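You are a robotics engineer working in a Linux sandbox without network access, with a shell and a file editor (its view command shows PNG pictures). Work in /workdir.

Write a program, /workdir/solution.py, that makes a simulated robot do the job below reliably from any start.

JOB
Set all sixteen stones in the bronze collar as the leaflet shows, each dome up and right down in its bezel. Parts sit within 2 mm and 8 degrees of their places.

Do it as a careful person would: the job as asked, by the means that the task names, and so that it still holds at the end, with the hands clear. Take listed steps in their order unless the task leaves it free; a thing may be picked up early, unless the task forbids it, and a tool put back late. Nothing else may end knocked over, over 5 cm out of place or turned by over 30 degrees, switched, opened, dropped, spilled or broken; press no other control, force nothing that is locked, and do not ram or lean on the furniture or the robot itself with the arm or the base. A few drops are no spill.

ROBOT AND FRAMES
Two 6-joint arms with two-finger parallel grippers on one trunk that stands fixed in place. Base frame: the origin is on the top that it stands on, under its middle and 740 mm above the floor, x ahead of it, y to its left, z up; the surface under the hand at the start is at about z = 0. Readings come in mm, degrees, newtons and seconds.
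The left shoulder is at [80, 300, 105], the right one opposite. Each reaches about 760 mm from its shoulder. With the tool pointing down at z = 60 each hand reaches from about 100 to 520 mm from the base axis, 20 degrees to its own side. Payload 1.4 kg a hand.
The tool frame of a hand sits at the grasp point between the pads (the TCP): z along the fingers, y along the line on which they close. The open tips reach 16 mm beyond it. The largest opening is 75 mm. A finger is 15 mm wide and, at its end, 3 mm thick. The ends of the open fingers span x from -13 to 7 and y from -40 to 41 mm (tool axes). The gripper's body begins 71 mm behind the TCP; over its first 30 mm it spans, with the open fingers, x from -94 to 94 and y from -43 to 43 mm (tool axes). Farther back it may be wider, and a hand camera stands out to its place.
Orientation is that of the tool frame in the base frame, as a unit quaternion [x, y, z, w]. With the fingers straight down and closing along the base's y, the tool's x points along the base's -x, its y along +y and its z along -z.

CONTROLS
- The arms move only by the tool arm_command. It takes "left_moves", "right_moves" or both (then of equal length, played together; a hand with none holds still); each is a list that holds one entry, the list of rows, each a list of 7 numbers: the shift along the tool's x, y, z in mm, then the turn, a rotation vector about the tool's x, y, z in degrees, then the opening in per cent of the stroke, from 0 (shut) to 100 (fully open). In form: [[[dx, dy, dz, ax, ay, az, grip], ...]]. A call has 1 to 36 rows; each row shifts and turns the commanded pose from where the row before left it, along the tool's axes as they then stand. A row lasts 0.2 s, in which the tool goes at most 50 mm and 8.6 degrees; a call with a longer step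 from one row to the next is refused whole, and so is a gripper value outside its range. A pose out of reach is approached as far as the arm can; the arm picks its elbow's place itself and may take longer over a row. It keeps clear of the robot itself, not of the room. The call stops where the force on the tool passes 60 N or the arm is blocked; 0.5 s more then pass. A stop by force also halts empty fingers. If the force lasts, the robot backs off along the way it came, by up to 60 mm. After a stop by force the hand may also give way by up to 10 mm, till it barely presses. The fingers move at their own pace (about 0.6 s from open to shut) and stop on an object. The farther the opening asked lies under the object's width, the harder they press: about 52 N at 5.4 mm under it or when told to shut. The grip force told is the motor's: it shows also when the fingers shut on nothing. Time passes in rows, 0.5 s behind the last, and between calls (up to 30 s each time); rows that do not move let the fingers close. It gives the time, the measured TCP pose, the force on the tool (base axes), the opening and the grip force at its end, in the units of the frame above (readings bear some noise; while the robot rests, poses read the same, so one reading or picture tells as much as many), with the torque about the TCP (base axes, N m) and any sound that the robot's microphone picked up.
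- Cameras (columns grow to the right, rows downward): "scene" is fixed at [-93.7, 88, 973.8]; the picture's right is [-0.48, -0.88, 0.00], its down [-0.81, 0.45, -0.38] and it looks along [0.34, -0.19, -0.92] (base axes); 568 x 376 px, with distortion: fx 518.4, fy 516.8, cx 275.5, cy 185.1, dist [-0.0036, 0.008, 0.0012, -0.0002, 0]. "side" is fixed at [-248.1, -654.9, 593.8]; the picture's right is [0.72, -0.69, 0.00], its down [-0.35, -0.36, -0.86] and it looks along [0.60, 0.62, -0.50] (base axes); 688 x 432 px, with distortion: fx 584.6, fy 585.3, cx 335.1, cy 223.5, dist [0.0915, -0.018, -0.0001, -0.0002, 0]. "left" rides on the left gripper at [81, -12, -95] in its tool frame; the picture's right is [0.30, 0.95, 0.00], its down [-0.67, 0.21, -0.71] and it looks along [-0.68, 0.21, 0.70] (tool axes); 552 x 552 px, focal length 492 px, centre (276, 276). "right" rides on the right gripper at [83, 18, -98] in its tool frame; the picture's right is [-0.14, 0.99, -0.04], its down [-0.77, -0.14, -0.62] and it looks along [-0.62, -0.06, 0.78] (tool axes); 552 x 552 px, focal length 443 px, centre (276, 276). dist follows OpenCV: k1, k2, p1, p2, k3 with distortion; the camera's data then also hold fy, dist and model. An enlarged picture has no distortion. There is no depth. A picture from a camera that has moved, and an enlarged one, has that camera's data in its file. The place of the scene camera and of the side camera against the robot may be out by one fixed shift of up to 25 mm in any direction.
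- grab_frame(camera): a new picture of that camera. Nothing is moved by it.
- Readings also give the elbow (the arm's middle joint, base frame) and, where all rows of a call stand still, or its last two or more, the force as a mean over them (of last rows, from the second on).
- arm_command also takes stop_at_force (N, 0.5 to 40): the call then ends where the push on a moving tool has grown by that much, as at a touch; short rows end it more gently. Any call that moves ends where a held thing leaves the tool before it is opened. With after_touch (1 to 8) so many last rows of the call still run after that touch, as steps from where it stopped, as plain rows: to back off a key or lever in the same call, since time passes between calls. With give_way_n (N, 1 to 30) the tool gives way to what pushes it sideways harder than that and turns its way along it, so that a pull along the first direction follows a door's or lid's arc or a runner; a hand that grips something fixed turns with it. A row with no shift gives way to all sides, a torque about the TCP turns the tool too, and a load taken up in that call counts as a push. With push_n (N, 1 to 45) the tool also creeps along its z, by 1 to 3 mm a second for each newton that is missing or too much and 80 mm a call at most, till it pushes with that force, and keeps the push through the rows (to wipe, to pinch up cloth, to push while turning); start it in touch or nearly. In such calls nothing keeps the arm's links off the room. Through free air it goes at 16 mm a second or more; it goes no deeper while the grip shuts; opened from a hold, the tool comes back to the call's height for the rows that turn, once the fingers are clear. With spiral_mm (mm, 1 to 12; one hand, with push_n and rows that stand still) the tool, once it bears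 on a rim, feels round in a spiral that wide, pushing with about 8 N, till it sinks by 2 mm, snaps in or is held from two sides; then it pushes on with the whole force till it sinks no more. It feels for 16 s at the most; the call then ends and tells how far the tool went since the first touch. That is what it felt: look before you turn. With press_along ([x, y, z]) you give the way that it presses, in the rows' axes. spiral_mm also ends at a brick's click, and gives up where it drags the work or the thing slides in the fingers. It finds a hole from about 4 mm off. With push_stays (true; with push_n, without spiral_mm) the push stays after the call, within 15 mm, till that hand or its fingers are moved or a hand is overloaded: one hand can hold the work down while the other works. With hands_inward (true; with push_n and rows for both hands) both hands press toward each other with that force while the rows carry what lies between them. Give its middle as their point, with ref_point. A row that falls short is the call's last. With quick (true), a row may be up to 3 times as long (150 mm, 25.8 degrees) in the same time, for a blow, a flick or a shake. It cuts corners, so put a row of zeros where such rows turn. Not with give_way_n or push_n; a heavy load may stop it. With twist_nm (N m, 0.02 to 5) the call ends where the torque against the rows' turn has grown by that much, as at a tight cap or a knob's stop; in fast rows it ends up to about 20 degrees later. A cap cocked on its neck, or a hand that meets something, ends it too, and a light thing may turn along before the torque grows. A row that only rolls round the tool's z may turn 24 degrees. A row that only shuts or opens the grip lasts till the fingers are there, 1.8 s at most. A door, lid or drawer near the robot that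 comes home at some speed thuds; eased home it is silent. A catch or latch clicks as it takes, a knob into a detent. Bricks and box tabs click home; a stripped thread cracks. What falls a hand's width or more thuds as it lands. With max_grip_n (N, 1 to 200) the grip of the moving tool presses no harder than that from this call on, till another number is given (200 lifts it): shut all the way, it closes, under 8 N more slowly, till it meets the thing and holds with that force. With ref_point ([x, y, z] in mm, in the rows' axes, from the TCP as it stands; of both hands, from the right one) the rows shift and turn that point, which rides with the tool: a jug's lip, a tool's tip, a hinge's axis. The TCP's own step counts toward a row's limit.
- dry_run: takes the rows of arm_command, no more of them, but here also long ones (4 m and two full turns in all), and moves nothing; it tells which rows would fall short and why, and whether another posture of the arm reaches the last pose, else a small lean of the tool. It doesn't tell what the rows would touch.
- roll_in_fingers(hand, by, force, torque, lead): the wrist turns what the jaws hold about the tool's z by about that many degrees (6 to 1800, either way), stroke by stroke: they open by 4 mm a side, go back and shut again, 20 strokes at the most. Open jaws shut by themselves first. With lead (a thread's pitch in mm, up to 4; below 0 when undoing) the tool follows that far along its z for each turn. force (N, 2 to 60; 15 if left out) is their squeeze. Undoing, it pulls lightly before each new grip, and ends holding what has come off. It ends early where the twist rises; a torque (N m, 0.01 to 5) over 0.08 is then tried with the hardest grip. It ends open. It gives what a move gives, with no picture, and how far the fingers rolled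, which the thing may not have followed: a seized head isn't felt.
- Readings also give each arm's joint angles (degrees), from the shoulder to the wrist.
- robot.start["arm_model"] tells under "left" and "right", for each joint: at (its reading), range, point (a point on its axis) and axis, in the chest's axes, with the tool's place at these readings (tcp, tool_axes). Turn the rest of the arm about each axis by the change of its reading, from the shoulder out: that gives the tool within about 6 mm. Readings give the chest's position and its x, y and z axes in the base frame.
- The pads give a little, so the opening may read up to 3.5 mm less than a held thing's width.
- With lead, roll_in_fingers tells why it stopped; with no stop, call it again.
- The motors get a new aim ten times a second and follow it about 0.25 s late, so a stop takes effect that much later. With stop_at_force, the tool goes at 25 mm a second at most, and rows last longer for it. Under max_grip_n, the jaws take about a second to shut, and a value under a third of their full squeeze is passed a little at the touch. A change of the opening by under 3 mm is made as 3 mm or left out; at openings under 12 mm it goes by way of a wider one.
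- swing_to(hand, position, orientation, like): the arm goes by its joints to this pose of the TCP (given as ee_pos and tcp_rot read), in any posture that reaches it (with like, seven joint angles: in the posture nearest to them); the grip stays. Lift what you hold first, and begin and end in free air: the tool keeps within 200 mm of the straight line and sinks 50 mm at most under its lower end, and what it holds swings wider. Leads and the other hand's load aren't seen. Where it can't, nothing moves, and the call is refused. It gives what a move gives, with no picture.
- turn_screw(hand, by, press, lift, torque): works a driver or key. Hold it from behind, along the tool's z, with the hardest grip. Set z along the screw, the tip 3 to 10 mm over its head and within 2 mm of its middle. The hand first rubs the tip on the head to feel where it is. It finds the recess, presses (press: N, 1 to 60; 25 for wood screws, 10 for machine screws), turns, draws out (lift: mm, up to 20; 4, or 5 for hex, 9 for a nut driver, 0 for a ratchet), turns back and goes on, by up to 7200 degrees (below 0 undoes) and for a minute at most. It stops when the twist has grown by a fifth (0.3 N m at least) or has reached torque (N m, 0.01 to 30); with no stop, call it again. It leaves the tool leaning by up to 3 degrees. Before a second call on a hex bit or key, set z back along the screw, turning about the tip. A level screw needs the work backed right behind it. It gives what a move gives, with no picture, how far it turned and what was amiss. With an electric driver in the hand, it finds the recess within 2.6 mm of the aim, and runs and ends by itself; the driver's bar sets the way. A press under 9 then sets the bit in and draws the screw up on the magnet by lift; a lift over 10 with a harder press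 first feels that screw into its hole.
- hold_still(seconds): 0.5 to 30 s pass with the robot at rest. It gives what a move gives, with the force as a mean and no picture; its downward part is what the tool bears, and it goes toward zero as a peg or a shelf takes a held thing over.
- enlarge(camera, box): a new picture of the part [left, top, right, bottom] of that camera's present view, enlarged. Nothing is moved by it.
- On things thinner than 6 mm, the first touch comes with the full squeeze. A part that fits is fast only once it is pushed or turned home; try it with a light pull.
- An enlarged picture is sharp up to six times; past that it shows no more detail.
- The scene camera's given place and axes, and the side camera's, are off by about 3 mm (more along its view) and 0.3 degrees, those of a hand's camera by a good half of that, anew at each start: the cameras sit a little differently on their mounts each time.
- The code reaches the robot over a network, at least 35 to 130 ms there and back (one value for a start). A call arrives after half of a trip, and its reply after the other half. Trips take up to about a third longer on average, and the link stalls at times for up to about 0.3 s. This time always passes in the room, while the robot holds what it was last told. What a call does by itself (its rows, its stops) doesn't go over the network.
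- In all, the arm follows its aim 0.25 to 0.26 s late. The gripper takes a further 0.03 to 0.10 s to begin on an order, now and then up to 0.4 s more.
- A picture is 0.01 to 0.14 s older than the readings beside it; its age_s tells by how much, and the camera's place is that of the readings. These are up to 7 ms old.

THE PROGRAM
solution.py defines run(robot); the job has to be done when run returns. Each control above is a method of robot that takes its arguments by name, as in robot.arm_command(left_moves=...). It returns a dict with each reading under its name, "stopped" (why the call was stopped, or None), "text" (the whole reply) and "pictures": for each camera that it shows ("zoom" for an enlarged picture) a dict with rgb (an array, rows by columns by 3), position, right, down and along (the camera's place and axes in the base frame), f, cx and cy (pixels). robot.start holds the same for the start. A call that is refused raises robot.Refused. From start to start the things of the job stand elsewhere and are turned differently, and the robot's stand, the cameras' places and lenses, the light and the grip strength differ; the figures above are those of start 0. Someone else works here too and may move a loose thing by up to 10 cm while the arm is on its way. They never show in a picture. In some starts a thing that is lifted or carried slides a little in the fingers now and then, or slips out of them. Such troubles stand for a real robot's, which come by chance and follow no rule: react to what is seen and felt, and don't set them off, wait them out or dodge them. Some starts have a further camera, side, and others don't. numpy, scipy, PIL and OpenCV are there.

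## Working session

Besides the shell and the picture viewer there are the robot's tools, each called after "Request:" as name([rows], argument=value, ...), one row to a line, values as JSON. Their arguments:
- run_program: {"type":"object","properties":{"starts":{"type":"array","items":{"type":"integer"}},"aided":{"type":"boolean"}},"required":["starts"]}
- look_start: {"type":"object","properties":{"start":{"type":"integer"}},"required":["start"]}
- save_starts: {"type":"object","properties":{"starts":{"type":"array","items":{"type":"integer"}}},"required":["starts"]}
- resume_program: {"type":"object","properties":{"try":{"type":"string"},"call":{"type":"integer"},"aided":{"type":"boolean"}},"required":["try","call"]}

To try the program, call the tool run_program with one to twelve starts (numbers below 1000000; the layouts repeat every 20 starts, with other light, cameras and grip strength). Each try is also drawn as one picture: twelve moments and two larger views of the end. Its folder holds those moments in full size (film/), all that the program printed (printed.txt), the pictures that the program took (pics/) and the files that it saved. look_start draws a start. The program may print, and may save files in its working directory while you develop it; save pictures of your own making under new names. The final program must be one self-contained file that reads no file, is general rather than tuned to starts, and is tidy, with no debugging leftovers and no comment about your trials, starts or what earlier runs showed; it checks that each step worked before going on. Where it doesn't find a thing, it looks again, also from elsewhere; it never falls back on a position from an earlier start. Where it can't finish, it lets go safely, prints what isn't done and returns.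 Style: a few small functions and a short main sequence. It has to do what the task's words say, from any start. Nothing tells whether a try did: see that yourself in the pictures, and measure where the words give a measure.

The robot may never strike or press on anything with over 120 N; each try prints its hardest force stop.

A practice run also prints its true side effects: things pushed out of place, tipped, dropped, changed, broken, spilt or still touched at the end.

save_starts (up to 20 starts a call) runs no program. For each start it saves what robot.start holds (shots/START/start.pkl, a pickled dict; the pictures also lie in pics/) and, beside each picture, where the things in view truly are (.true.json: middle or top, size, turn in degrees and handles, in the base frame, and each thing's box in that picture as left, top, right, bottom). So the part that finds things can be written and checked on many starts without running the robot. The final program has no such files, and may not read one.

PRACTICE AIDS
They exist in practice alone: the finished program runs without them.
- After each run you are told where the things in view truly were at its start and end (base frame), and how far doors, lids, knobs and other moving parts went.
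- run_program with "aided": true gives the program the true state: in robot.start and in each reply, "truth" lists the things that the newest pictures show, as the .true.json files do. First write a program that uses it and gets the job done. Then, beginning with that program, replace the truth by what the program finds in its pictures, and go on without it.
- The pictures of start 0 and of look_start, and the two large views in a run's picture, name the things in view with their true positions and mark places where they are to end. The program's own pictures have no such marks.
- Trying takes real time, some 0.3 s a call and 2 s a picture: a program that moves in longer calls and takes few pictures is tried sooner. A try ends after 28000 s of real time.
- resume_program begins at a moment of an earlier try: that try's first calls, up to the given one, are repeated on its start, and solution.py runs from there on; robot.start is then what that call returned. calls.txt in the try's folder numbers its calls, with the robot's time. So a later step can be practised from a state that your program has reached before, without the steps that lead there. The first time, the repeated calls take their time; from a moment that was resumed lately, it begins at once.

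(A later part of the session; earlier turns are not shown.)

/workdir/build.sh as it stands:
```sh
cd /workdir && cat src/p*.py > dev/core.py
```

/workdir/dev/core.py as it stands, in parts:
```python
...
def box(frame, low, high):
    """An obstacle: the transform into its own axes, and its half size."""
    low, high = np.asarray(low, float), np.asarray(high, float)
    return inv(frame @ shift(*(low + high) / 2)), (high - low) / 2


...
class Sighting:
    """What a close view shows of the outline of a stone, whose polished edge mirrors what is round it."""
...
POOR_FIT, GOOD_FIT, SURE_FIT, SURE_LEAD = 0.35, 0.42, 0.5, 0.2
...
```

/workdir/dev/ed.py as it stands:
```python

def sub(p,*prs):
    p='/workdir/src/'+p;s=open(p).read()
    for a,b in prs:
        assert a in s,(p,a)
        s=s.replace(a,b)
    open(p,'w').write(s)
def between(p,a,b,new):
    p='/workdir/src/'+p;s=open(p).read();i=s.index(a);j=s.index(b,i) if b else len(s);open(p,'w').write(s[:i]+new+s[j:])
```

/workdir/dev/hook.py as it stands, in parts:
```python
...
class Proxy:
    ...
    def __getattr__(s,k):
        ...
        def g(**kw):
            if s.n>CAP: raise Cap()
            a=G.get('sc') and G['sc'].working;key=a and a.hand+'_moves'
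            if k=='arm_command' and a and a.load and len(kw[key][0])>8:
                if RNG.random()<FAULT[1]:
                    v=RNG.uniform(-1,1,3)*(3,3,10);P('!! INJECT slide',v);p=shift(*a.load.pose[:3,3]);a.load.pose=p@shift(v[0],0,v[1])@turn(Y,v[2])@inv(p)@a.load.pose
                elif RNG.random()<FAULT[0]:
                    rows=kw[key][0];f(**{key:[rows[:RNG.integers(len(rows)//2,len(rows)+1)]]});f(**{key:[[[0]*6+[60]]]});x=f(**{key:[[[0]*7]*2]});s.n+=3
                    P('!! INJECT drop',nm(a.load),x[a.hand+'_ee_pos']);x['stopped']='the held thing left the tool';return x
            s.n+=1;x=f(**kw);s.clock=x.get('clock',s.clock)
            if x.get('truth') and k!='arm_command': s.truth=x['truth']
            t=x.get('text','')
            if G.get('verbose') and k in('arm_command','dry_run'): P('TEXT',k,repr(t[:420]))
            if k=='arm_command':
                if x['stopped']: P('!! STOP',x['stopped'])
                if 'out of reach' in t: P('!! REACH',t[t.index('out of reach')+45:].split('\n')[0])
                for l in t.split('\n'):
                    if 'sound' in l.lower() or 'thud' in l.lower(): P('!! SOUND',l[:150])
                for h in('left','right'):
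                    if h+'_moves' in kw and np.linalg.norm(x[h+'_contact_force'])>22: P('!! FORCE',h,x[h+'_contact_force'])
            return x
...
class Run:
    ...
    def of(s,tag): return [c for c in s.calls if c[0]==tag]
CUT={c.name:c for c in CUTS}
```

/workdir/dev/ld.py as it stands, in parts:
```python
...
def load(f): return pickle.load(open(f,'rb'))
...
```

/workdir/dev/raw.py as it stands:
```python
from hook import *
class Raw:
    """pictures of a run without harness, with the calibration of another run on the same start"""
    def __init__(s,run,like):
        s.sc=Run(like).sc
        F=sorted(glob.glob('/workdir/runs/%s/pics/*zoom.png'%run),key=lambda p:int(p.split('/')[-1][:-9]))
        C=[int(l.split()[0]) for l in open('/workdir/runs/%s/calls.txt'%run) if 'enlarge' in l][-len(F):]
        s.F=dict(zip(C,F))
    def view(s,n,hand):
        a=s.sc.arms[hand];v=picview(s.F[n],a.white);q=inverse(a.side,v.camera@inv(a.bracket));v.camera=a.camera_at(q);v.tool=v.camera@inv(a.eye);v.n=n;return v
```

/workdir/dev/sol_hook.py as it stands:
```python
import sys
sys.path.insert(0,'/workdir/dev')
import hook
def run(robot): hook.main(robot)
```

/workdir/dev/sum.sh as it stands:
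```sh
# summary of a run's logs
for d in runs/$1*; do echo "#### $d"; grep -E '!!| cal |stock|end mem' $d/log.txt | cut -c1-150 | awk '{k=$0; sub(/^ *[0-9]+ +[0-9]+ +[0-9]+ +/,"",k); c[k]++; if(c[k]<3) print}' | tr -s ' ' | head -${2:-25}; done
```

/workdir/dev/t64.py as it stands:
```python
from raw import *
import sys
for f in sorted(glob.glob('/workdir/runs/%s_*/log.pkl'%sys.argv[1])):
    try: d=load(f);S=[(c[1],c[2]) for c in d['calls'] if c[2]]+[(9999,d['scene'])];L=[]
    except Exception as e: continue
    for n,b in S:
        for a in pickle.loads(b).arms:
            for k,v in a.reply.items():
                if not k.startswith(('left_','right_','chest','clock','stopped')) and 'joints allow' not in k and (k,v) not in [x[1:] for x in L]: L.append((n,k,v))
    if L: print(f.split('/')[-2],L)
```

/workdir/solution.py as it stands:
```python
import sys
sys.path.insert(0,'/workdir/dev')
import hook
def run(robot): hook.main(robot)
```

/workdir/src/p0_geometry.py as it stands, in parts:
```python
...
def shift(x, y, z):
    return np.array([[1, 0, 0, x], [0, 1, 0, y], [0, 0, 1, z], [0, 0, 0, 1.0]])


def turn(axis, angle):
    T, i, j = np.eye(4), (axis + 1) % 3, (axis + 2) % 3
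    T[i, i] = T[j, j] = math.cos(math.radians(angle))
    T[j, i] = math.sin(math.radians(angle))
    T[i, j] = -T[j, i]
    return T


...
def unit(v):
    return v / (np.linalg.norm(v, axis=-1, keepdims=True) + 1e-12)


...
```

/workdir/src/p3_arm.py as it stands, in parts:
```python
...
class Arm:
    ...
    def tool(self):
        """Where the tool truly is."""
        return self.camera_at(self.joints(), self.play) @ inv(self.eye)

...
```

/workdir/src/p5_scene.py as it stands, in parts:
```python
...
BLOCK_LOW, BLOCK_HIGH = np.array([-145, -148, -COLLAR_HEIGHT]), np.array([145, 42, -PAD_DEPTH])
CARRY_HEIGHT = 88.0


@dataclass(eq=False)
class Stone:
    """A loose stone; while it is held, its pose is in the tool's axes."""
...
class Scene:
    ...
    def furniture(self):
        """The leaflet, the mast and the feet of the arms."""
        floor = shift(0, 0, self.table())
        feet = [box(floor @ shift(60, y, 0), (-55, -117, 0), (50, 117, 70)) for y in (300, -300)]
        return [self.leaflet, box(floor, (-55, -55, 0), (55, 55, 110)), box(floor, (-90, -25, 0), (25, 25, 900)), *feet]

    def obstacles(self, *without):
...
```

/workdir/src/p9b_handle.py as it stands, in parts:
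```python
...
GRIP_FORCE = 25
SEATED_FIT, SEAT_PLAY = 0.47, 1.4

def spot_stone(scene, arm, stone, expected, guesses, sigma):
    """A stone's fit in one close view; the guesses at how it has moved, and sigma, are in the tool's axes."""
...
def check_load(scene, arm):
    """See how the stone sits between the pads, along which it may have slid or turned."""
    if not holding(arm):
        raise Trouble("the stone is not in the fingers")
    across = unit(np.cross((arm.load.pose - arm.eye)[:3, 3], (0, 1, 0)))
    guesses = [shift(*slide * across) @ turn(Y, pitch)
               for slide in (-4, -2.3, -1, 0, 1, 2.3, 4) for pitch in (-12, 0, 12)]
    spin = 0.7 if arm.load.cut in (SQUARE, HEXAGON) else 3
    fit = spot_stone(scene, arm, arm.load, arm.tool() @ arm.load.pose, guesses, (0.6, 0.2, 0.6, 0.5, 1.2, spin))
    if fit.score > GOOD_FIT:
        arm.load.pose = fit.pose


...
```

```bash
cd /workdir && cat > /tmp/q.py <<'E'
import pickle,numpy as np
D=[d for d in pickle.load(open('out/depth.pkl','rb')) if d['held']]
print(len(D),np.percentile([d['s']-d['s1'] for d in D],[50,90,95,99]))
for i,d in enumerate(D):
    if abs(d['d']+.3)>1.7 or d['s']-d['s1']>.13 or d['s0']<.5: print(d['run'],d['n'],d['kind'][:4],d['cut'],'%.2f %.2f %.2f seen %.2f'%(d['s0'],d['s1'],d['s'],d['seen']),round(d['d'],1),[round(float(e['d']),1) for e in D if e['run']==d['run'] and abs(e['n']-d['n'])<16])
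E
python /tmp/q.py
```

```text
923 [0.0146664  0.0641177  0.09654899 0.20940027]
030_start214 853 ambe square 0.70 0.58 0.79 seen 0.35 -2.3 [1.1, -2.3, -2.7]
030_start214 858 ambe square 0.59 0.53 0.62 seen 0.35 -2.7 [1.1, -2.3, -2.7]
030_start214 935 lapi square 0.74 0.58 0.77 seen 0.35 -2.5 [-0.6, -2.5, -1.7]
030_start214 1076 mala cabochon 0.45 0.42 0.45 seen 0.40 -0.9 [-0.6, -0.3, -0.9]
030_start216 668 ambe square 0.84 0.66 0.78 seen 0.44 -2.8 [0.4, -2.8, 0.4]
030_start216 848 mala cabochon 0.73 0.68 0.76 seen 0.44 1.4 [1.4, -0.3, -0.1]
030_start216 1046 mala drop 0.84 0.78 0.83 seen 0.47 1.5 [1.5, -0.2, -0.2]
030_start217 783 lapi square 0.85 0.73 0.81 seen 0.38 -2.6 [-2.6]
030_start217 948 mala cabochon 0.88 0.73 0.93 seen 0.41 -1.5 [-0.1, -1.5, -1.2]
030_start218 825 mala cabochon 0.33 0.32 0.33 seen 0.40 -0.4 [0.7, -0.4, -0.4]
030_start218 865 mala cabochon 0.45 0.44 0.44 seen 0.45 0.5 [-0.0, 1.4, 0.5]
030_start218 1214 carn oval 0.80 0.69 0.82 seen 0.56 -1.6 [0.7, 0.5, -1.6]
030_start218 1251 amet oval 0.89 0.78 0.93 seen 0.46 -1.3 [0.6, 0.2, -1.3]
030_start218 1290 amet oval 0.72 0.61 0.89 seen 0.50 -2.6 [-0.8, -0.8, -2.6]
030_start219 635 ambe square 0.84 0.73 0.76 seen 0.44 1.9 [-0.4, -0.6, 1.9]
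030_start219 697 lapi square 0.86 0.69 0.94 seen 0.41 -2.0 [-2.0, -1.6, -1.1]
030_start219 702 lapi square 0.89 0.79 0.94 seen 0.41 -1.6 [-2.0, -1.6, -1.1]
030_start219 978 mala drop 0.48 0.48 0.49 seen 0.57 -0.4 [-0.0, -0.8, -0.4]
030_start229 664 howl hexagon 0.76 0.58 0.81 seen 0.46 2.3 [2.3, -0.2, -0.1]
030_start229 820 lapi square 0.77 0.68 0.85 seen 0.36 2.2 [2.2]
030_start229 1251 turq drop 0.76 0.68 0.81 seen 0.50 1.4 [1.4, 1.1, 0.4]
030_start229 1333 mala drop 0.87 0.78 0.83 seen 0.47 2.0 [2.0, 0.2, 0.4]
030_start229 1457 amet oval 0.68 0.53 0.63 seen 0.51 5.6 [5.6, 1.3, 0.4]
030_start229 1506 carn oval 0.89 0.79 0.95 seen 0.41 1.5 [1.5, 0.9, -0.8]
031_start240 748 mala cabochon 0.75 0.66 0.79 seen 0.41 -1.6 [-0.1, -1.6, -1.3]
031_start240 785 mala cabochon 0.88 0.78 0.91 seen 0.44 -1.3 [-0.7, -1.3, -1.0]
031_start241 540 howl hexagon 0.74 0.63 0.79 seen 0.42 1.6 [1.6, -0.0, -0.0]
031_start241 633 ambe square 0.67 0.57 0.76 seen 0.38 -0.5 [0.2, -0.5, -0.4]
031_start241 977 turq drop 0.48 0.35 0.47 seen 0.61 -4.1 [-4.1]
031_start242 805 ambe square 0.85 0.70 0.74 seen 0.54 3.0 [3.0, -0.5, 2.4]
031_start242 815 ambe square 0.82 0.72 0.79 seen 0.53 2.4 [3.0, -0.5, 2.4]
031_start242 891 lapi square 0.64 0.59 0.74 seen 0.35 -2.2 [-2.2, -1.1, -0.9]
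031_start244 1115 mala drop 0.45 0.42 0.42 seen 0.59 -0.4 [0.6, 0.6, -0.4]
031_start244 1247 amet oval 0.90 0.74 0.96 seen 0.59 1.8 [1.8, -0.8, -0.6]
031_start245 933 mala cabochon 0.38 0.36 0.39 seen 0.36 -0.7 [0.4, -0.2, -0.7]
031_start246 746 mala cabochon 0.69 0.65 0.68 seen 0.53 1.6 [0.7, 1.6, -0.1]
031_start246 989 mala drop 0.79 0.72 0.86 seen 0.59 1.9 [1.9, 0.3, -0.1]
031_start247 589 ambe square 0.85 0.67 0.91 seen 0.39 2.5 [2.5, -4.0, -0.5]
031_start247 594 ambe square 0.80 0.76 0.83 seen 0.42 -4.0 [2.5, -4.0, -0.5]
031_start247 851 mala cabochon 0.56 0.38 0.84 seen 0.34 -3.7 [-3.7, -4.2, -3.5]
031_start247 856 mala cabochon 0.49 0.45 0.68 seen 0.31 -4.2 [-3.7, -4.2, -3.5]
031_start247 861 mala cabochon 0.57 0.52 0.64 seen 0.33 -3.5 [-3.7, -4.2, -3.5]
031_start247 1070 turq drop 0.86 0.76 0.91 seen 0.55 -1.5 [0.1, -1.5, -1.1]
031_start247 1178 mala drop 0.81 0.74 0.89 seen 0.41 -2.2 [-2.2, -1.5, -0.5]
031_start247 1288 carn oval 0.79 0.71 0.85 seen 0.41 -1.7 [-0.5, -1.7, -1.1]
031_start248 588 ambe square 0.90 0.80 0.97 seen 0.44 -1.5 [-1.5, -1.7, -1.2]
031_start248 593 ambe square 0.88 0.73 0.96 seen 0.44 -1.7 [-1.5, -1.7, -1.2]
031_start248 626 ambe square 0.63 0.50 0.72 seen 0.36 -3.9 [-3.9]
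031_start248 1093 mala drop 0.43 0.43 0.43 seen 0.55 0.1 [-0.1, 0.1, 0.1]
031_start251 1526 mala drop 0.50 0.46 0.56 seen 0.55 -2.0 [-0.8, -2.0, -2.0]
031_start251 1531 mala drop 0.41 0.38 0.47 seen 0.55 -2.0 [-0.8, -2.0, -2.0]
```

```bash
cd /workdir && grep -E "== advance| pick |  at |find_again" runs/031_start251/log.txt | tr -s ' ' | cut -c1-110 | grep -v "== adv" | head -80; echo;  grep -E " pick " runs/031_start245/log.txt | tr -s ' ' | cut -c1-100
```

```text
 664 1041 130 pick right howli-hexa (303.0 -317.2 17.0 t1 h21) slant 0 w 17 cost 12/10
 701 1081 130 pick left amber-squa (206.8 242.1 17.0 t1 h105) slant 0 w 14 cost 13/8
 738 1123 131 pick left amber-squa (386.9 267.0 17.0 t1 h51) slant 0 w 14 cost 15/8
 777 1166 132 pick left lapis-squa (228.4 214.5 16.6 t0 h152) slant 0 w 14 cost 10/8
 811 1204 132 pick right lapis-squa (367.2 -187.3 7.4 t0 h-13) slant 0 w 14 cost 10/8
 852 1247 133 pick right malac-cabo (194.6 -161.6 6.6 t89 h-9) slant 125 w 15 cost 145/136
 877 1275 134 at [ 170. -110. 37.01]
 877 1275 134 find_again malachite [ 170. -110. 37.01]
 902 1294 137 pick right malac-cabo (169.5 -110.8 37.3 t90 h-1) slant 65 w 15 cost 80/76
 926 1324 137 at [ 170. -110. 39.21]
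 926 1324 137 find_again malachite [ 170. -110. 39.21]
 941 1343 141 pick right malac-cabo (169.9 -113.2 37.5 t1 h54) slant 0 w 15 cost 12/9
 978 1384 142 pick left malac-cabo (142.2 220.5 7.2 t179 h176) slant 155 w 15 cost 166/164
1002 1417 142 at [200. 110. 37.97]
1002 1417 142 find_again malachite [200. 110. 37.97]
1015 1435 146 pick right malac-cabo (197.6 114.7 37.4 t91 h-120) slant 60 w 15 cost 81/69
1050 1492 147 at [ 260. -270. 17.87]
1050 1492 147 find_again malachite [ 260. -270. 17.87]
1065 1512 150 pick right malac-cabo (260.0 -269.4 16.9 t1 h-179) slant 0 w 15 cost 10/9
1134 1552 151 pick left lapis-larg (341.9 202.7 16.7 t1 h-168) slant 15 w 23 cost 33/31
1235 1603 153 pick left turqu-drop (268.3 326.2 7.8 t0 h-18) slant 10 w 18 cost 30/22
1319 1651 154 pick right turqu-drop (209.6 -282.0 17.2 t1 h22) slant 0 w 18 cost 10/8
1352 1694 154 at [ 180. -120. 37.15]
1352 1694 154 find_again turquoise [ 180. -120. 37.15]
1373 1714 157 pick right turqu-drop (180.3 -120.6 37.5 t1 h-48) slant 0 w 18 cost 13/11
1416 1752 157 pick right malac-drop (164.4 -266.9 17.1 t2 h-144) slant 0 w 18 cost 16/13
1454 1791 158 pick right malac-drop (128.0 -208.4 7.0 t2 h55) slant 0 w 18 cost 18/13
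1488 1820 158 at [ 170. -110. 37.11]
1488 1820 158 find_again malachite [ 170. -110. 37.11]
1505 1839 161 pick left malac-drop (169.3 -111.8 37.4 t1 h121) slant 0 w 18 cost 15/11
1543 1888 162 pick left carne-oval (222.3 334.9 7.9 t1 h13) slant 0 w 16 cost 14/11
1580 1940 164 pick right carne-oval (255.8 -178.0 7.0 t179 h67) slant 145 w 24 cost 174/165
1607 1980 164 at [ 280. -280. 17.47]
1607 1980 164 find_again carnelian [ 280. -280. 17.47]
1626 1996 166 pick right carne-oval (275.7 -280.3 17.5 t90 h-173) slant 60 w 24 cost 86/78
1650 2023 167 at [ 240. -210. 18.05]
1650 2023 167 find_again carnelian [ 240. -210. 18.05]
1666 2047 169 pick right carne-oval (239.0 -211.4 16.6 t0 h-123) slant 0 w 16 cost 12/11
1701 2090 169 pick left ameth-oval (407.3 282.2 17.0 t1 h-110) slant 0 w 16 cost 13/11
1740 2131 170 pick right ameth-oval (319.1 -227.1 16.8 t2 h15) slant 0 w 16 cost 14/11

 586 870 88 pick right howli-hexa (420.7 -299.3 18.7 t1 h42) slant 0 w 16 cost 12/10
 701 913 89 pick left amber-squa (318.6 184.5 17.7 t0 h13) slant 10 w 17 cost 26/21
 755 988 90 pick left amber-squa (288.3 205.1 17.2 t2 h-0) slant 0 w 13 cost 8/8
 794 1027 90 pick right lapis-squa (335.9 -303.1 18.2 t1 h-73) slant 0 w 13 cost 10/8
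 836 1073 91 pick right lapis-squa (262.4 -279.0 17.9 t1 h-51) slant 0 w 13 cost 9/8
 874 1119 92 pick left malac-cabo (247.1 252.7 17.6 t1 h7) slant 0 w 14 cost 10/8
 910 1162 93 pick left malac-cabo (287.8 309.5 9.2 t0 h4) slant 0 w 14 cost 12/8
 947 1203 93 pick left lapis-larg (390.6 180.3 18.2 t0 h48) slant 0 w 22 cost 16/14
 988 1244 94 pick left turqu-drop (390.7 242.3 18.2 t0 h-83) slant 0 w 17 cost 12/10
1030 1290 95 pick left turqu-drop (422.5 276.8 18.6 t0 h-166) slant 0 w 17 cost 14/10
1156 1334 96 pick right malac-drop (214.4 -312.4 18.3 t1 h-159) slant 0 w 17 cost 8/7
1205 1399 100 pick right malac-drop (209.4 -171.2 8.7 t0 h-64) slant 0 w 17 cost 12/10
1244 1441 101 pick right malac-drop (216.4 -228.2 17.7 t0 h124) slant 0 w 17 cost 9/7
1356 1490 105 pick right malac-drop (189.3 -110.9 37.5 t1 h131) slant 0 w 17 cost 10/7
1444 1553 110 pick right malac-drop (189.5 -110.1 37.1 t0 h101) slant 0 w 17 cost 15/12
1479 1599 111 pick right ameth-oval (371.1 -251.3 18.4 t0 h110) slant 0 w 15 cost 18/10
1516 1639 112 pick right ameth-oval (364.3 -334.4 18.4 t1 h163) slant 0 w 15 cost 13/10
1551 1689 112 pick right carne-oval (313.0 -329.4 18.2 t0 h-122) slant 10 w 15 cost 27/21
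1599 1732 113 pick left carne-oval (187.8 212.8 8.6 t1 h-18) slant 35 w 19 cost 63/55
1648 1787 116 pick right carne-oval (159.2 109.6 37.3 t0 h102) slant 0 w 15 cost 15/10
```

```bash
cd /workdir && cat > /tmp/e.py <<'E'
import sys;sys.path.insert(0,'dev')
from ed import *
sub('p5_scene.py',('''        """The leaflet, the mast and the feet of the arms."""''','''        """The leaflet, the walls, the mast and the feet of the arms."""'''),
('''        return [self.leaflet, box(floor, (-55, -55, 0), (55, 55, 110)), box(floor, (-90, -25, 0), (25, 25, 900)), *feet]
''','''        mast = [box(floor, (-55, -55, 0), (55, 55, 110)), box(floor, (-90, -25, 0), (25, 25, 900))]
        return [self.leaflet, *WALLS, *mast, *feet]
'''),
('CARRY_HEIGHT = 88.0\n','''CARRY_HEIGHT = 88.0
# The bench stands in a corner; the arms keep this far in from the wall behind it and the wall on its right.
WALLS = [box(np.eye(4), (660, -900, -50), (900, 900, 900)), box(np.eye(4), (-500, -900, -50), (900, -610, 900))]
'''))
sub('p9b_handle.py',('''    if fit.score > GOOD_FIT:
        arm.load.pose = fit.pose
''','''    if fit.score < SNUG_FIT:
        slid = spot_stone(scene, arm, arm.load, arm.tool() @ arm.load.pose, guesses, (6, 0.2, 6, 0.5, 1.2, spin))
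        fit = slid if slid.score > fit.score + 0.22 else fit
    if fit.score > GOOD_FIT:
        arm.load.pose = fit.pose
'''),("SEATED_FIT, SEAT_PLAY = 0.47, 1.4","SNUG_FIT, SEATED_FIT, SEAT_PLAY = 0.65, 0.47, 1.4"))
sub('p5_scene.py',("# The bench stands in a corner; the arms keep this far in from the wall behind it and the wall on its right.","# The bench stands in a corner: room that is left to the wall behind it and to the wall on its right."))
E
python /tmp/e.py; sh build.sh; cat > dev/t68.py <<'E'
from raw import *
for f in sorted(glob.glob('/workdir/runs/03[01]_*/log.pkl')+glob.glob('/workdir/runs/02[68]_*/log.pkl')):
    r=Run(f.split('/')[-2]);sc=r.sc
    for c in r.of('spot'):
        k,cn,e,f,s0,held=c[3]
        if not held or s0>.65: continue
        v=r.view(c[1]);s=Sighting(v,k,(v.tool@f)[:3,3]);core.sight=lambda *a:s;a=v.arm;a.load=Stone(k,CUT[cn],e)
        across = unit(np.cross((e - a.eye)[:3, 3], (0, 1, 0)));g=[shift(*x * across) @ turn(Y, p) for x in (-4, -2.3, -1, 0, 1, 2.3, 4) for p in (-12, 0, 12)]
        A,B=(core.spot_stone(sc,a,a.load,v.tool@e,g,(w,.2,w,.5,1.2,.7 if cn in('square','hexagon') else 3)) for w in(.6,6))
        if B.score>A.score+.12: print(r.dir[-12:],c[1],k,cn,'%.2f %.2f'%(A.score,B.score),(B.pose-A.pose)[:3,3])
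        else: print('.',end='')
E
python dev/t68.py
```

```text
./026_start62 1505 carnelian oval 0.57 0.88 [ 1.92 -0.11 -3.31]
/026_start62 1511 carnelian oval 0.65 0.90 [ 1.89 -0.15 -3.42]
/026_start63 1091 lapis large drop 0.36 0.69 [ 4.89  0.01 -8.74]
......./026_start68 1608 malachite drop 0.40 0.65 [ 3.86 -0.12 -4.98]
/026_start68 2118 amethyst oval 0.61 0.97 [ 2.26 -0.03 -2.55]
./026_start69 1353 turquoise drop 0.63 0.78 [ 1.87 -0.08 -2.14]
../026_start72 1210 turquoise drop 0.51 0.81 [-2.55 -0.05  3.8 ]
./026_start75 1113 turquoise drop 0.64 0.88 [ 1.27 -0.26 -2.82]
......028_start203 867 lapis large drop 0.22 0.50 [ 4.47 -0.01 -5.18]
...............028_start209 1412 lapis large drop 0.48 0.63 [ 3.1  -0.01 -5.06]
028_start209 1417 lapis large drop 0.47 0.63 [ 2.86  0.   -4.76]
........028_start212 964 turquoise drop 0.46 0.68 [-2.86 -0.02  4.36]
................030_start229 1214 lapis large drop 0.61 0.90 [ 2.14 -0.22 -2.26]
.....031_start241 977 turquoise drop 0.48 0.74 [ 1.99 -0.11 -3.56]
.........031_start247 851 malachite cabochon 0.56 0.81 [ 2.02  0.06 -3.15]
031_start247 856 malachite cabochon 0.49 0.80 [ 2.31  0.19 -3.55]
031_start247 861 malachite cabochon 0.57 0.75 [ 2.06  0.23 -3.26]
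031_start248 626 amber square 0.63 0.80 [ 2.4  -0.05 -3.09]
........
```

```bash
cd /workdir && sed -i 's/fit.score + 0.22 else/fit.score + 0.15 else/' src/p9b_handle.py && sh build.sh && sed -i "s/if 'sound' in l.lower() or/if 'leant' in l or 'sound' in l.lower() or/" dev/hook.py && cp dev/sol_hook.py solution.py
```

```text
(no output)
```

Request:
run_program(starts=[244,260,270,273,278,269,276,262])

```text
start 244: the program ran to its end; ended at 1746 s after 1350 calls; force stops 0; side effects: none; picture: runs/032_start244/film.png
truly, at the start (base frame, mm): collar setting block middle [299.0, 58.0, 8.0], turned -178.0 degrees; amethyst oval middle [390.0, -179.0, 7.0], turned -49.0 degrees; carnelian oval middle [385.0, -100.0, 7.0], turned -124.0 degrees; malachite drop middle [332.0, -159.0, 7.0], turned 125.0 degrees; turquoise drop middle [481.0, -227.0, -2.0], turned 160.0 degrees; large lapis drop middle [379.0, 382.0, 7.0], turned -16.0 degrees; turquoise drop middle [228.0, 344.0, -2.0], turned 48.0 degrees; malachite drop middle [286.0, -146.0, 7.0], turned -55.0 degrees; carnelian oval middle [406.0, 318.0, 7.0], turned -119.0 degrees; amethyst oval middle [451.0, 413.0, -2.0], turned -98.0 degrees; malachite cabochon middle [323.0, -237.0, -2.0], turned -54.0 degrees; lapis square middle [274.0, 385.0, 7.0], turned 54.0 degrees; amber square middle [241.0, 293.0, 7.0], turned 151.0 degrees; howlite hexagon middle [422.0, -151.0, 7.0], turned 61.0 degrees; amber square middle [450.0, -134.0, 7.0], turned 154.0 degrees; lapis square middle [343.0, 355.0, 7.0], turned -110.0 degrees
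truly, at the end (base frame, mm): collar setting block middle [299.0, 58.0, 8.0], turned -178.0 degrees; amethyst oval middle [203.0, 17.0, 27.0], turned -95.0 degrees; carnelian oval middle [212.0, 51.0, 27.0], turned 66.0 degrees; malachite drop middle [233.0, 80.0, 27.0], turned -136.0 degrees; turquoise drop middle [263.0, 100.0, 27.0], turned -157.0 degrees; large lapis drop middle [297.0, 107.0, 27.0], turned -178.0 degrees; turquoise drop middle [332.0, 102.0, 27.0], turned 161.0 degrees; malachite drop middle [363.0, 85.0, 27.0], turned 140.0 degrees; carnelian oval middle [386.0, 57.0, 27.0], turned -62.0 degrees; amethyst oval middle [397.0, 24.0, 27.0], turned 98.0 degrees; malachite cabochon middle [361.0, 22.0, 27.0], turned 134.0 degrees; lapis square middle [249.0, 45.0, 27.0], turned 56.0 degrees; amber square middle [327.0, 67.0, 27.0], turned 155.0 degrees; howlite hexagon middle [298.0, 72.0, 27.0], turned -58.0 degrees; amber square middle [271.0, 64.0, 27.0], turned 29.0 degrees; lapis square middle [350.0, 48.0, 27.0], turned -142.0 degrees
All sixteen stones are set.

start 260: the program ran to its end; ended at 1898 s after 1503 calls; force stops 0; side effects: none; picture: runs/032_start260/film.png
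truly, at the start (base frame, mm): collar setting block middle [294.0, -38.0, 19.0], turned -84.0 degrees; carnelian oval middle [148.0, 177.0, 17.0], turned -125.0 degrees; amethyst oval middle [219.0, -274.0, 17.0], turned -155.0 degrees; malachite drop middle [404.0, -378.0, 8.0], turned -92.0 degrees; turquoise drop middle [258.0, -247.0, 17.0], turned -69.0 degrees; large lapis drop middle [308.0, 192.0, 17.0], turned 122.0 degrees; turquoise drop middle [325.0, -328.0, 17.0], turned -104.0 degrees; malachite drop middle [320.0, -273.0, 17.0], turned -162.0 degrees; amethyst oval middle [156.0, 278.0, 8.0], turned -154.0 degrees; carnelian oval middle [358.0, 209.0, 17.0], turned 5.0 degrees; malachite cabochon middle [397.0, -205.0, 8.0], turned 86.0 degrees; lapis square middle [149.0, 236.0, 17.0], turned 130.0 degrees; amber square middle [241.0, -310.0, 17.0], turned 94.0 degrees; howlite hexagon middle [391.0, -263.0, 17.0], turned 80.0 degrees; amber square middle [346.0, 249.0, 17.0], turned -178.0 degrees; lapis square middle [337.0, 274.0, 17.0], turned -46.0 degrees
truly, at the end (base frame, mm): collar setting block middle [294.0, -38.0, 19.0], turned -84.0 degrees; carnelian oval middle [349.0, -144.0, 41.0], turned -1.0 degrees; amethyst oval middle [288.0, 62.0, 41.0], turned -146.0 degrees; malachite drop middle [274.0, -115.0, 41.0], turned -44.0 degrees; turquoise drop middle [242.0, -3.0, 41.0], turned -106.0 degrees; large lapis drop middle [238.0, -44.0, 41.0], turned -84.0 degrees; turquoise drop middle [249.0, -83.0, 41.0], turned -64.0 degrees; malachite drop middle [258.0, 34.0, 41.0], turned -126.0 degrees; amethyst oval middle [309.0, -137.0, 41.0], turned 159.0 degrees; carnelian oval middle [326.0, 77.0, 41.0], turned 11.0 degrees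; malachite cabochon middle [345.0, -103.0, 41.0], turned -143.0 degrees; lapis square middle [314.0, -93.0, 41.0], turned 150.0 degrees; amber square middle [283.0, -6.0, 41.0], turned 159.0 degrees; howlite hexagon middle [278.0, -40.0, 41.0], turned 156.0 degrees; amber square middle [289.0, -71.0, 41.0], turned 123.0 degrees; lapis square middle [302.0, 21.0, 41.0], turned -138.0 degrees
All sixteen stones are set.

start 270: the program ran to its end; ended at 1685 s after 1401 calls; force stops 0; side effects: none; picture: runs/032_start270/film.png
truly, at the start (base frame, mm): collar setting block middle [287.0, -47.0, 9.0], turned 7.0 degrees; amethyst oval middle [359.0, 244.0, 8.0], turned 109.0 degrees; carnelian oval middle [457.0, -261.0, 8.0], turned 131.0 degrees; malachite drop middle [188.0, -272.0, -2.0], turned 67.0 degrees; turquoise drop middle [279.0, 262.0, 8.0], turned 1.0 degrees; large lapis drop middle [222.0, 223.0, 8.0], turned -174.0 degrees; turquoise drop middle [354.0, -311.0, 8.0], turned -1.0 degrees; malachite drop middle [351.0, 304.0, 8.0], turned -101.0 degrees; carnelian oval middle [371.0, -211.0, 8.0], turned -146.0 degrees; amethyst oval middle [265.0, -239.0, 8.0], turned 82.0 degrees; malachite cabochon middle [319.0, -318.0, 8.0], turned 161.0 degrees; lapis square middle [435.0, -206.0, 8.0], turned 20.0 degrees; amber square middle [267.0, 317.0, 8.0], turned -78.0 degrees; howlite hexagon middle [424.0, -283.0, 8.0], turned 58.0 degrees; amber square middle [259.0, 176.0, -1.0], turned 148.0 degrees; lapis square middle [328.0, 192.0, 8.0], turned 165.0 degrees
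truly, at the end (base frame, mm): collar setting block middle [287.0, -47.0, 9.0], turned 7.0 degrees; amethyst oval middle [180.0, -18.0, 30.0], turned 103.0 degrees; carnelian oval middle [195.0, -53.0, 30.0], turned 124.0 degrees; malachite drop middle [359.0, -64.0, 30.0], turned 48.0 degrees; turquoise drop middle [329.0, -88.0, 30.0], turned 27.0 degrees; large lapis drop middle [293.0, -99.0, 30.0], turned 7.0 degrees; turquoise drop middle [255.0, -96.0, 30.0], turned -14.0 degrees; malachite drop middle [221.0, -81.0, 30.0], turned -35.0 degrees; carnelian oval middle [378.0, -32.0, 30.0], turned -109.0 degrees; amethyst oval middle [385.0, 6.0, 30.0], turned 92.0 degrees; malachite cabochon middle [347.0, 2.0, 30.0], turned -151.0 degrees; lapis square middle [339.0, -28.0, 30.0], turned 151.0 degrees; amber square middle [258.0, -58.0, 30.0], turned 70.0 degrees; howlite hexagon middle [289.0, -61.0, 30.0], turned -173.0 degrees; amber square middle [318.0, -51.0, 30.0], turned -146.0 degrees; lapis square middle [232.0, -41.0, 30.0], turned 42.0 degrees
All sixteen stones are set.

start 273: the program ran to its end; ended at 1851 s after 1384 calls; force stops 0; side effects: none; picture: runs/032_start273/film.png
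truly, at the start (base frame, mm): collar setting block middle [290.0, 23.0, 11.0], turned 165.0 degrees; amethyst oval middle [462.0, -293.0, 11.0], turned -111.0 degrees; carnelian oval middle [372.0, -200.0, 11.0], turned -114.0 degrees; malachite drop middle [380.0, -311.0, 11.0], turned 168.0 degrees; turquoise drop middle [320.0, -207.0, 11.0], turned 110.0 degrees; large lapis drop middle [350.0, 225.0, 11.0], turned -11.0 degrees; turquoise drop middle [420.0, 343.0, 11.0], turned -82.0 degrees; malachite drop middle [401.0, -283.0, 11.0], turned 174.0 degrees; carnelian oval middle [417.0, 265.0, 11.0], turned 137.0 degrees; amethyst oval middle [306.0, 333.0, 11.0], turned 166.0 degrees; malachite cabochon middle [299.0, 211.0, 11.0], turned -135.0 degrees; lapis square middle [374.0, 286.0, 11.0], turned 151.0 degrees; amber square middle [340.0, -265.0, 11.0], turned 78.0 degrees; howlite hexagon middle [489.0, -223.0, 2.0], turned 77.0 degrees; amber square middle [260.0, -265.0, 11.0], turned -47.0 degrees; lapis square middle [201.0, 285.0, 1.0], turned -164.0 degrees
truly, at the end (base frame, mm): collar setting block middle [290.0, 23.0, 11.0], turned 165.0 degrees; amethyst oval middle [374.0, -39.0, 31.0], turned -98.0 degrees; carnelian oval middle [204.0, 42.0, 31.0], turned 48.0 degrees; malachite drop middle [360.0, 30.0, 31.0], turned 123.0 degrees; turquoise drop middle [267.0, 74.0, 31.0], turned -175.0 degrees; large lapis drop middle [303.0, 71.0, 31.0], turned 165.0 degrees; turquoise drop middle [335.0, 56.0, 31.0], turned 144.0 degrees; malachite drop middle [233.0, 63.0, 31.0], turned -153.0 degrees; carnelian oval middle [374.0, -4.0, 31.0], turned 102.0 degrees; amethyst oval middle [185.0, 12.0, 31.0], turned 69.0 degrees; malachite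 cabochon middle [339.0, -30.0, 31.0], turned 38.0 degrees; lapis square middle [336.0, -1.0, 31.0], turned 111.0 degrees; amber square middle [319.0, 23.0, 31.0], turned 47.0 degrees; howlite hexagon middle [294.0, 36.0, 31.0], turned -135.0 degrees; amber square middle [264.0, 38.0, 31.0], turned 12.0 degrees; lapis square middle [238.0, 25.0, 31.0], turned 129.0 degrees
All sixteen stones are set.

start 278: the program ran to its end; ended at 1992 s after 1474 calls; force stops 0; side effects: none; picture: runs/032_start278/film.png
truly, at the start (base frame, mm): collar setting block middle [267.0, -90.0, 16.0], turned -88.0 degrees; amethyst oval middle [255.0, -331.0, 15.0], turned -116.0 degrees; carnelian oval middle [220.0, -318.0, 15.0], turned -88.0 degrees; malachite drop middle [272.0, -378.0, 15.0], turned -25.0 degrees; turquoise drop middle [320.0, -444.0, 6.0], turned -104.0 degrees; large lapis drop middle [279.0, 230.0, 6.0], turned 84.0 degrees; turquoise drop middle [307.0, 132.0, 15.0], turned -11.0 degrees; malachite drop middle [387.0, -378.0, 6.0], turned 142.0 degrees; carnelian oval middle [281.0, 89.0, 15.0], turned 155.0 degrees; amethyst oval middle [203.0, 92.0, 15.0], turned 124.0 degrees; malachite cabochon middle [269.0, -274.0, 6.0], turned -162.0 degrees; lapis square middle [341.0, 123.0, 15.0], turned 36.0 degrees; amber square middle [427.0, 198.0, 6.0], turned 162.0 degrees; howlite hexagon middle [470.0, -398.0, 6.0], turned -98.0 degrees; amber square middle [340.0, -299.0, 15.0], turned -55.0 degrees; lapis square middle [374.0, 195.0, 15.0], turned -57.0 degrees
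truly, at the end (base frame, mm): collar setting block middle [267.0, -90.0, 16.0], turned -88.0 degrees; amethyst oval middle [303.0, 9.0, 36.0], turned 8.0 degrees; carnelian oval middle [274.0, -178.0, 36.0], turned 155.0 degrees; malachite drop middle [240.0, -25.0, 36.0], turned -131.0 degrees; turquoise drop middle [225.0, -127.0, 36.0], turned -67.0 degrees; large lapis drop middle [218.0, -92.0, 36.0], turned -89.0 degrees; turquoise drop middle [223.0, -56.0, 36.0], turned -109.0 degrees; malachite drop middle [245.0, -157.0, 36.0], turned -46.0 degrees; carnelian oval middle [268.0, -2.0, 36.0], turned -151.0 degrees; amethyst oval middle [309.0, -187.0, 36.0], turned 176.0 degrees; malachite cabochon middle [308.0, -151.0, 36.0], turned 38.0 degrees; lapis square middle [280.0, -141.0, 36.0], turned 146.0 degrees; amber square middle [261.0, -119.0, 36.0], turned 29.0 degrees; howlite hexagon middle [253.0, -90.0, 36.0], turned -28.0 degrees; amber square middle [259.0, -62.0, 36.0], turned 65.0 degrees; lapis square middle [278.0, -39.0, 36.0], turned -52.0 degrees
All sixteen stones are set.

start 269: the program ran to its end; ended at 2048 s after 1595 calls; force stops 0; side effects: none; picture: runs/032_start269/film.png
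truly, at the start (base frame, mm): collar setting block middle [298.0, -95.0, 13.0], turned -96.0 degrees; carnelian oval middle [177.0, -346.0, 11.0], turned 141.0 degrees; amethyst oval middle [257.0, -298.0, 3.0], turned -132.0 degrees; malachite drop middle [312.0, -423.0, 11.0], turned -155.0 degrees; turquoise drop middle [310.0, -338.0, 11.0], turned -31.0 degrees; large lapis drop middle [363.0, 196.0, 10.0], turned -174.0 degrees; turquoise drop middle [295.0, 147.0, 11.0], turned -34.0 degrees; malachite drop middle [170.0, -414.0, 11.0], turned -145.0 degrees; amethyst oval middle [333.0, 70.0, 11.0], turned 106.0 degrees; carnelian oval middle [367.0, 143.0, 11.0], turned 142.0 degrees; malachite cabochon middle [250.0, -383.0, 11.0], turned -174.0 degrees; lapis square middle [410.0, -398.0, 3.0], turned 127.0 degrees; amber square middle [320.0, 207.0, 3.0], turned -129.0 degrees; howlite hexagon middle [369.0, -431.0, 11.0], turned -42.0 degrees; amber square middle [217.0, 194.0, 3.0], turned 125.0 degrees; lapis square middle [410.0, 229.0, 3.0], turned 35.0 degrees
truly, at the end (base frame, mm): collar setting block middle [298.0, -95.0, 13.0], turned -96.0 degrees; carnelian oval middle [346.0, -4.0, 32.0], turned -180.0 degrees; amethyst oval middle [292.0, -182.0, 32.0], turned -33.0 degrees; malachite drop middle [281.0, -28.0, 32.0], turned -139.0 degrees; turquoise drop middle [260.0, -56.0, 32.0], turned -119.0 degrees; large lapis drop middle [249.0, -90.0, 32.0], turned -97.0 degrees; turquoise drop middle [252.0, -125.0, 32.0], turned -76.0 degrees; malachite drop middle [267.0, -157.0, 32.0], turned -53.0 degrees; amethyst oval middle [312.0, -10.0, 32.0], turned 21.0 degrees; carnelian oval middle [325.0, -195.0, 32.0], turned -12.0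 degrees; malachite cabochon middle [343.0, -38.0, 32.0], turned -161.0 degrees; lapis square middle [303.0, -146.0, 32.0], turned -133.0 degrees; amber square middle [287.0, -123.0, 32.0], turned -160.0 degrees; howlite hexagon middle [284.0, -93.0, 32.0], turned 83.0 degrees; amber square middle [294.0, -66.0, 32.0], turned 147.0 degrees; lapis square middle [315.0, -47.0, 32.0], turned -150.0 degrees
All sixteen stones are set.

start 276: the program ran to its end; ended at 1797 s after 1450 calls; force stops 0; side effects: none; picture: runs/032_start276/film.png
truly, at the start (base frame, mm): collar setting block middle [266.0, -109.0, 13.0], turned -102.0 degrees; amethyst oval middle [383.0, -381.0, 3.0], turned 29.0 degrees; carnelian oval middle [219.0, -338.0, 11.0], turned 96.0 degrees; malachite drop middle [296.0, -305.0, 11.0], turned -12.0 degrees; turquoise drop middle [178.0, -342.0, 11.0], turned 17.0 degrees; large lapis drop middle [305.0, 221.0, 8.0], turned -6.0 degrees; turquoise drop middle [174.0, 226.0, 3.0], turned 81.0 degrees; malachite drop middle [285.0, -429.0, 3.0], turned 161.0 degrees; carnelian oval middle [150.0, 145.0, 3.0], turned -32.0 degrees; amethyst oval middle [406.0, 205.0, 3.0], turned -99.0 degrees; malachite cabochon middle [379.0, -425.0, 3.0], turned -55.0 degrees; lapis square middle [248.0, -256.0, 3.0], turned 72.0 degrees; amber square middle [277.0, 191.0, 11.0], turned 1.0 degrees; howlite hexagon middle [163.0, -297.0, 11.0], turned -51.0 degrees; amber square middle [266.0, 135.0, 11.0], turned 141.0 degrees; lapis square middle [349.0, 223.0, 4.0], turned 177.0 degrees
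truly, at the end (base frame, mm): collar setting block middle [266.0, -109.0, 13.0], turned -102.0 degrees; amethyst oval middle [325.0, -18.0, 33.0], turned 175.0 degrees; carnelian oval middle [252.0, -198.0, 33.0], turned 141.0 degrees; malachite drop middle [228.0, -170.0, 33.0], turned -59.0 degrees; turquoise drop middle [230.0, -65.0, 33.0], turned -123.0 degrees; large lapis drop middle [216.0, -99.0, 33.0], turned -101.0 degrees; turquoise drop middle [215.0, -136.0, 33.0], turned -81.0 degrees; malachite drop middle [254.0, -37.0, 33.0], turned -144.0 degrees; carnelian oval middle [288.0, -21.0, 33.0], turned 15.0 degrees; amethyst oval middle [284.0, -216.0, 33.0], turned 163.0 degrees; malachite cabochon middle [318.0, -55.0, 33.0], turned 59.0 degrees; lapis square middle [268.0, -162.0, 33.0], turned 43.0 degrees; amber square middle [253.0, -136.0, 33.0], turned -74.0 degrees; howlite hexagon middle [251.0, -106.0, 33.0], turned -41.0 degrees; amber square middle [264.0, -79.0, 33.0], turned -129.0 degrees; lapis square middle [288.0, -60.0, 33.0], turned 24.0 degrees
All sixteen stones are set.

start 262: the program ran to its end; ended at 1720 s after 1405 calls; force stops 0; side effects: none; picture: runs/032_start262/film.png
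truly, at the start (base frame, mm): collar setting block middle [306.0, -99.0, 14.0], turned -91.0 degrees; carnelian oval middle [364.0, 153.0, 13.0], turned 78.0 degrees; amethyst oval middle [288.0, -397.0, 13.0], turned 89.0 degrees; malachite drop middle [352.0, -386.0, 13.0], turned 157.0 degrees; turquoise drop middle [336.0, -321.0, 13.0], turned -74.0 degrees; large lapis drop middle [439.0, 231.0, 4.0], turned 133.0 degrees; turquoise drop middle [227.0, -380.0, 13.0], turned 115.0 degrees; malachite drop middle [373.0, 100.0, 13.0], turned 41.0 degrees; amethyst oval middle [217.0, -315.0, 13.0], turned 98.0 degrees; carnelian oval middle [189.0, 94.0, 4.0], turned 23.0 degrees; malachite cabochon middle [446.0, -390.0, 4.0], turned 45.0 degrees; lapis square middle [256.0, 221.0, 13.0], turned -126.0 degrees; amber square middle [320.0, 132.0, 13.0], turned -133.0 degrees; howlite hexagon middle [294.0, -358.0, 13.0], turned -127.0 degrees; amber square middle [277.0, -306.0, 13.0], turned -28.0 degrees; lapis square middle [191.0, 138.0, 4.0], turned 172.0 degrees
truly, at the end (base frame, mm): collar setting block middle [306.0, -99.0, 14.0], turned -91.0 degrees; carnelian oval middle [348.0, 5.0, 35.0], turned 5.0 degrees; amethyst oval middle [312.0, -6.0, 35.0], turned -153.0 degrees; malachite drop middle [281.0, -29.0, 35.0], turned -133.0 degrees; turquoise drop middle [261.0, -61.0, 35.0], turned -113.0 degrees; large lapis drop middle [252.0, -98.0, 35.0], turned -91.0 degrees; turquoise drop middle [259.0, -136.0, 35.0], turned -71.0 degrees; malachite drop middle [279.0, -169.0, 35.0], turned -50.0 degrees; amethyst oval middle [309.0, -193.0, 35.0], turned 153.0 degrees; carnelian oval middle [345.0, -204.0, 35.0], turned -7.0 degrees; malachite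 cabochon middle [348.0, -34.0, 35.0], turned 4.0 degrees; lapis square middle [320.0, -45.0, 35.0], turned -54.0 degrees; amber square middle [298.0, -130.0, 35.0], turned 116.0 degrees; howlite hexagon middle [291.0, -99.0, 35.0], turned -151.0 degrees; amber square middle [299.0, -69.0, 35.0], turned 62.0 degrees; lapis square middle [318.0, -154.0, 35.0], turned 53.0 degrees
All sixteen stones are set.
```

```bash
cd /workdir && sh dev/sum.sh 032 22 | grep -v "end mem\| cal "; python dev/t64.py 032
```

```text
#### runs/032_start244
 190 226 17 !! TROUBLE take_stock there is no free way for the hand
 190 226 17 PRINT take_stock: there is no free way for the hand
 602 901 114 stock 16 trays 2 missing []
#### runs/032_start260
 595 915 117 stock 15 trays 2 missing ['howlite']
 696 1031 123 !! TROUBLE pick the stone no longer lies as it did
1430 1830 146 !! NOT SEATED amber-squa 0.44 fl 0.22 seen 0.55 [-0.2 0.2 0.2 0.1 -0.1 -0.7]
#### runs/032_start262
 584 875 116 stock 16 trays 2 missing []
#### runs/032_start269
 603 942 114 stock 16 trays 2 missing []
1531 2003 154 !! NOT SEATED carne-oval 0.46 fl 0.10 seen 0.78 [0.1 0.3 0.3 0.1 0.2 0.1]
#### runs/032_start270
 546 797 102 stock 15 trays 2 missing ['malachite']
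1228 1532 125 !! NOT SEATED carne-oval 0.46 fl -0.14 seen 0.71 [-0.1 0.2 -0.1 0.1 -0. -0.1]
#### runs/032_start273
 534 840 96 stock 15 trays 2 missing ['carnelian']
 747 1103 106 !! TROUBLE put_down something lies where the stone was to go
 749 1106 106 !! MISS [-6.9 -1.4 7.3 0.8 -0.9 0.1] [ 30. 32. 90. 76. 123. -59.] 7 lo [ 30. 32. 90. 68. 123. -59.] hi [ 30. 35. 94. 76. 
#### runs/032_start276
 545 811 99 stock 16 trays 2 missing []
1380 1738 131 !! NOT SEATED amber-squa 0.70 fl 0.78 seen 0.56 [0.2 0.3 0. 0.1 0.1 0.1]
#### runs/032_start278
 544 876 91 stock 16 trays 2 missing []
1040 1495 113 !! TROUBLE pick the stone no longer lies as it did
```

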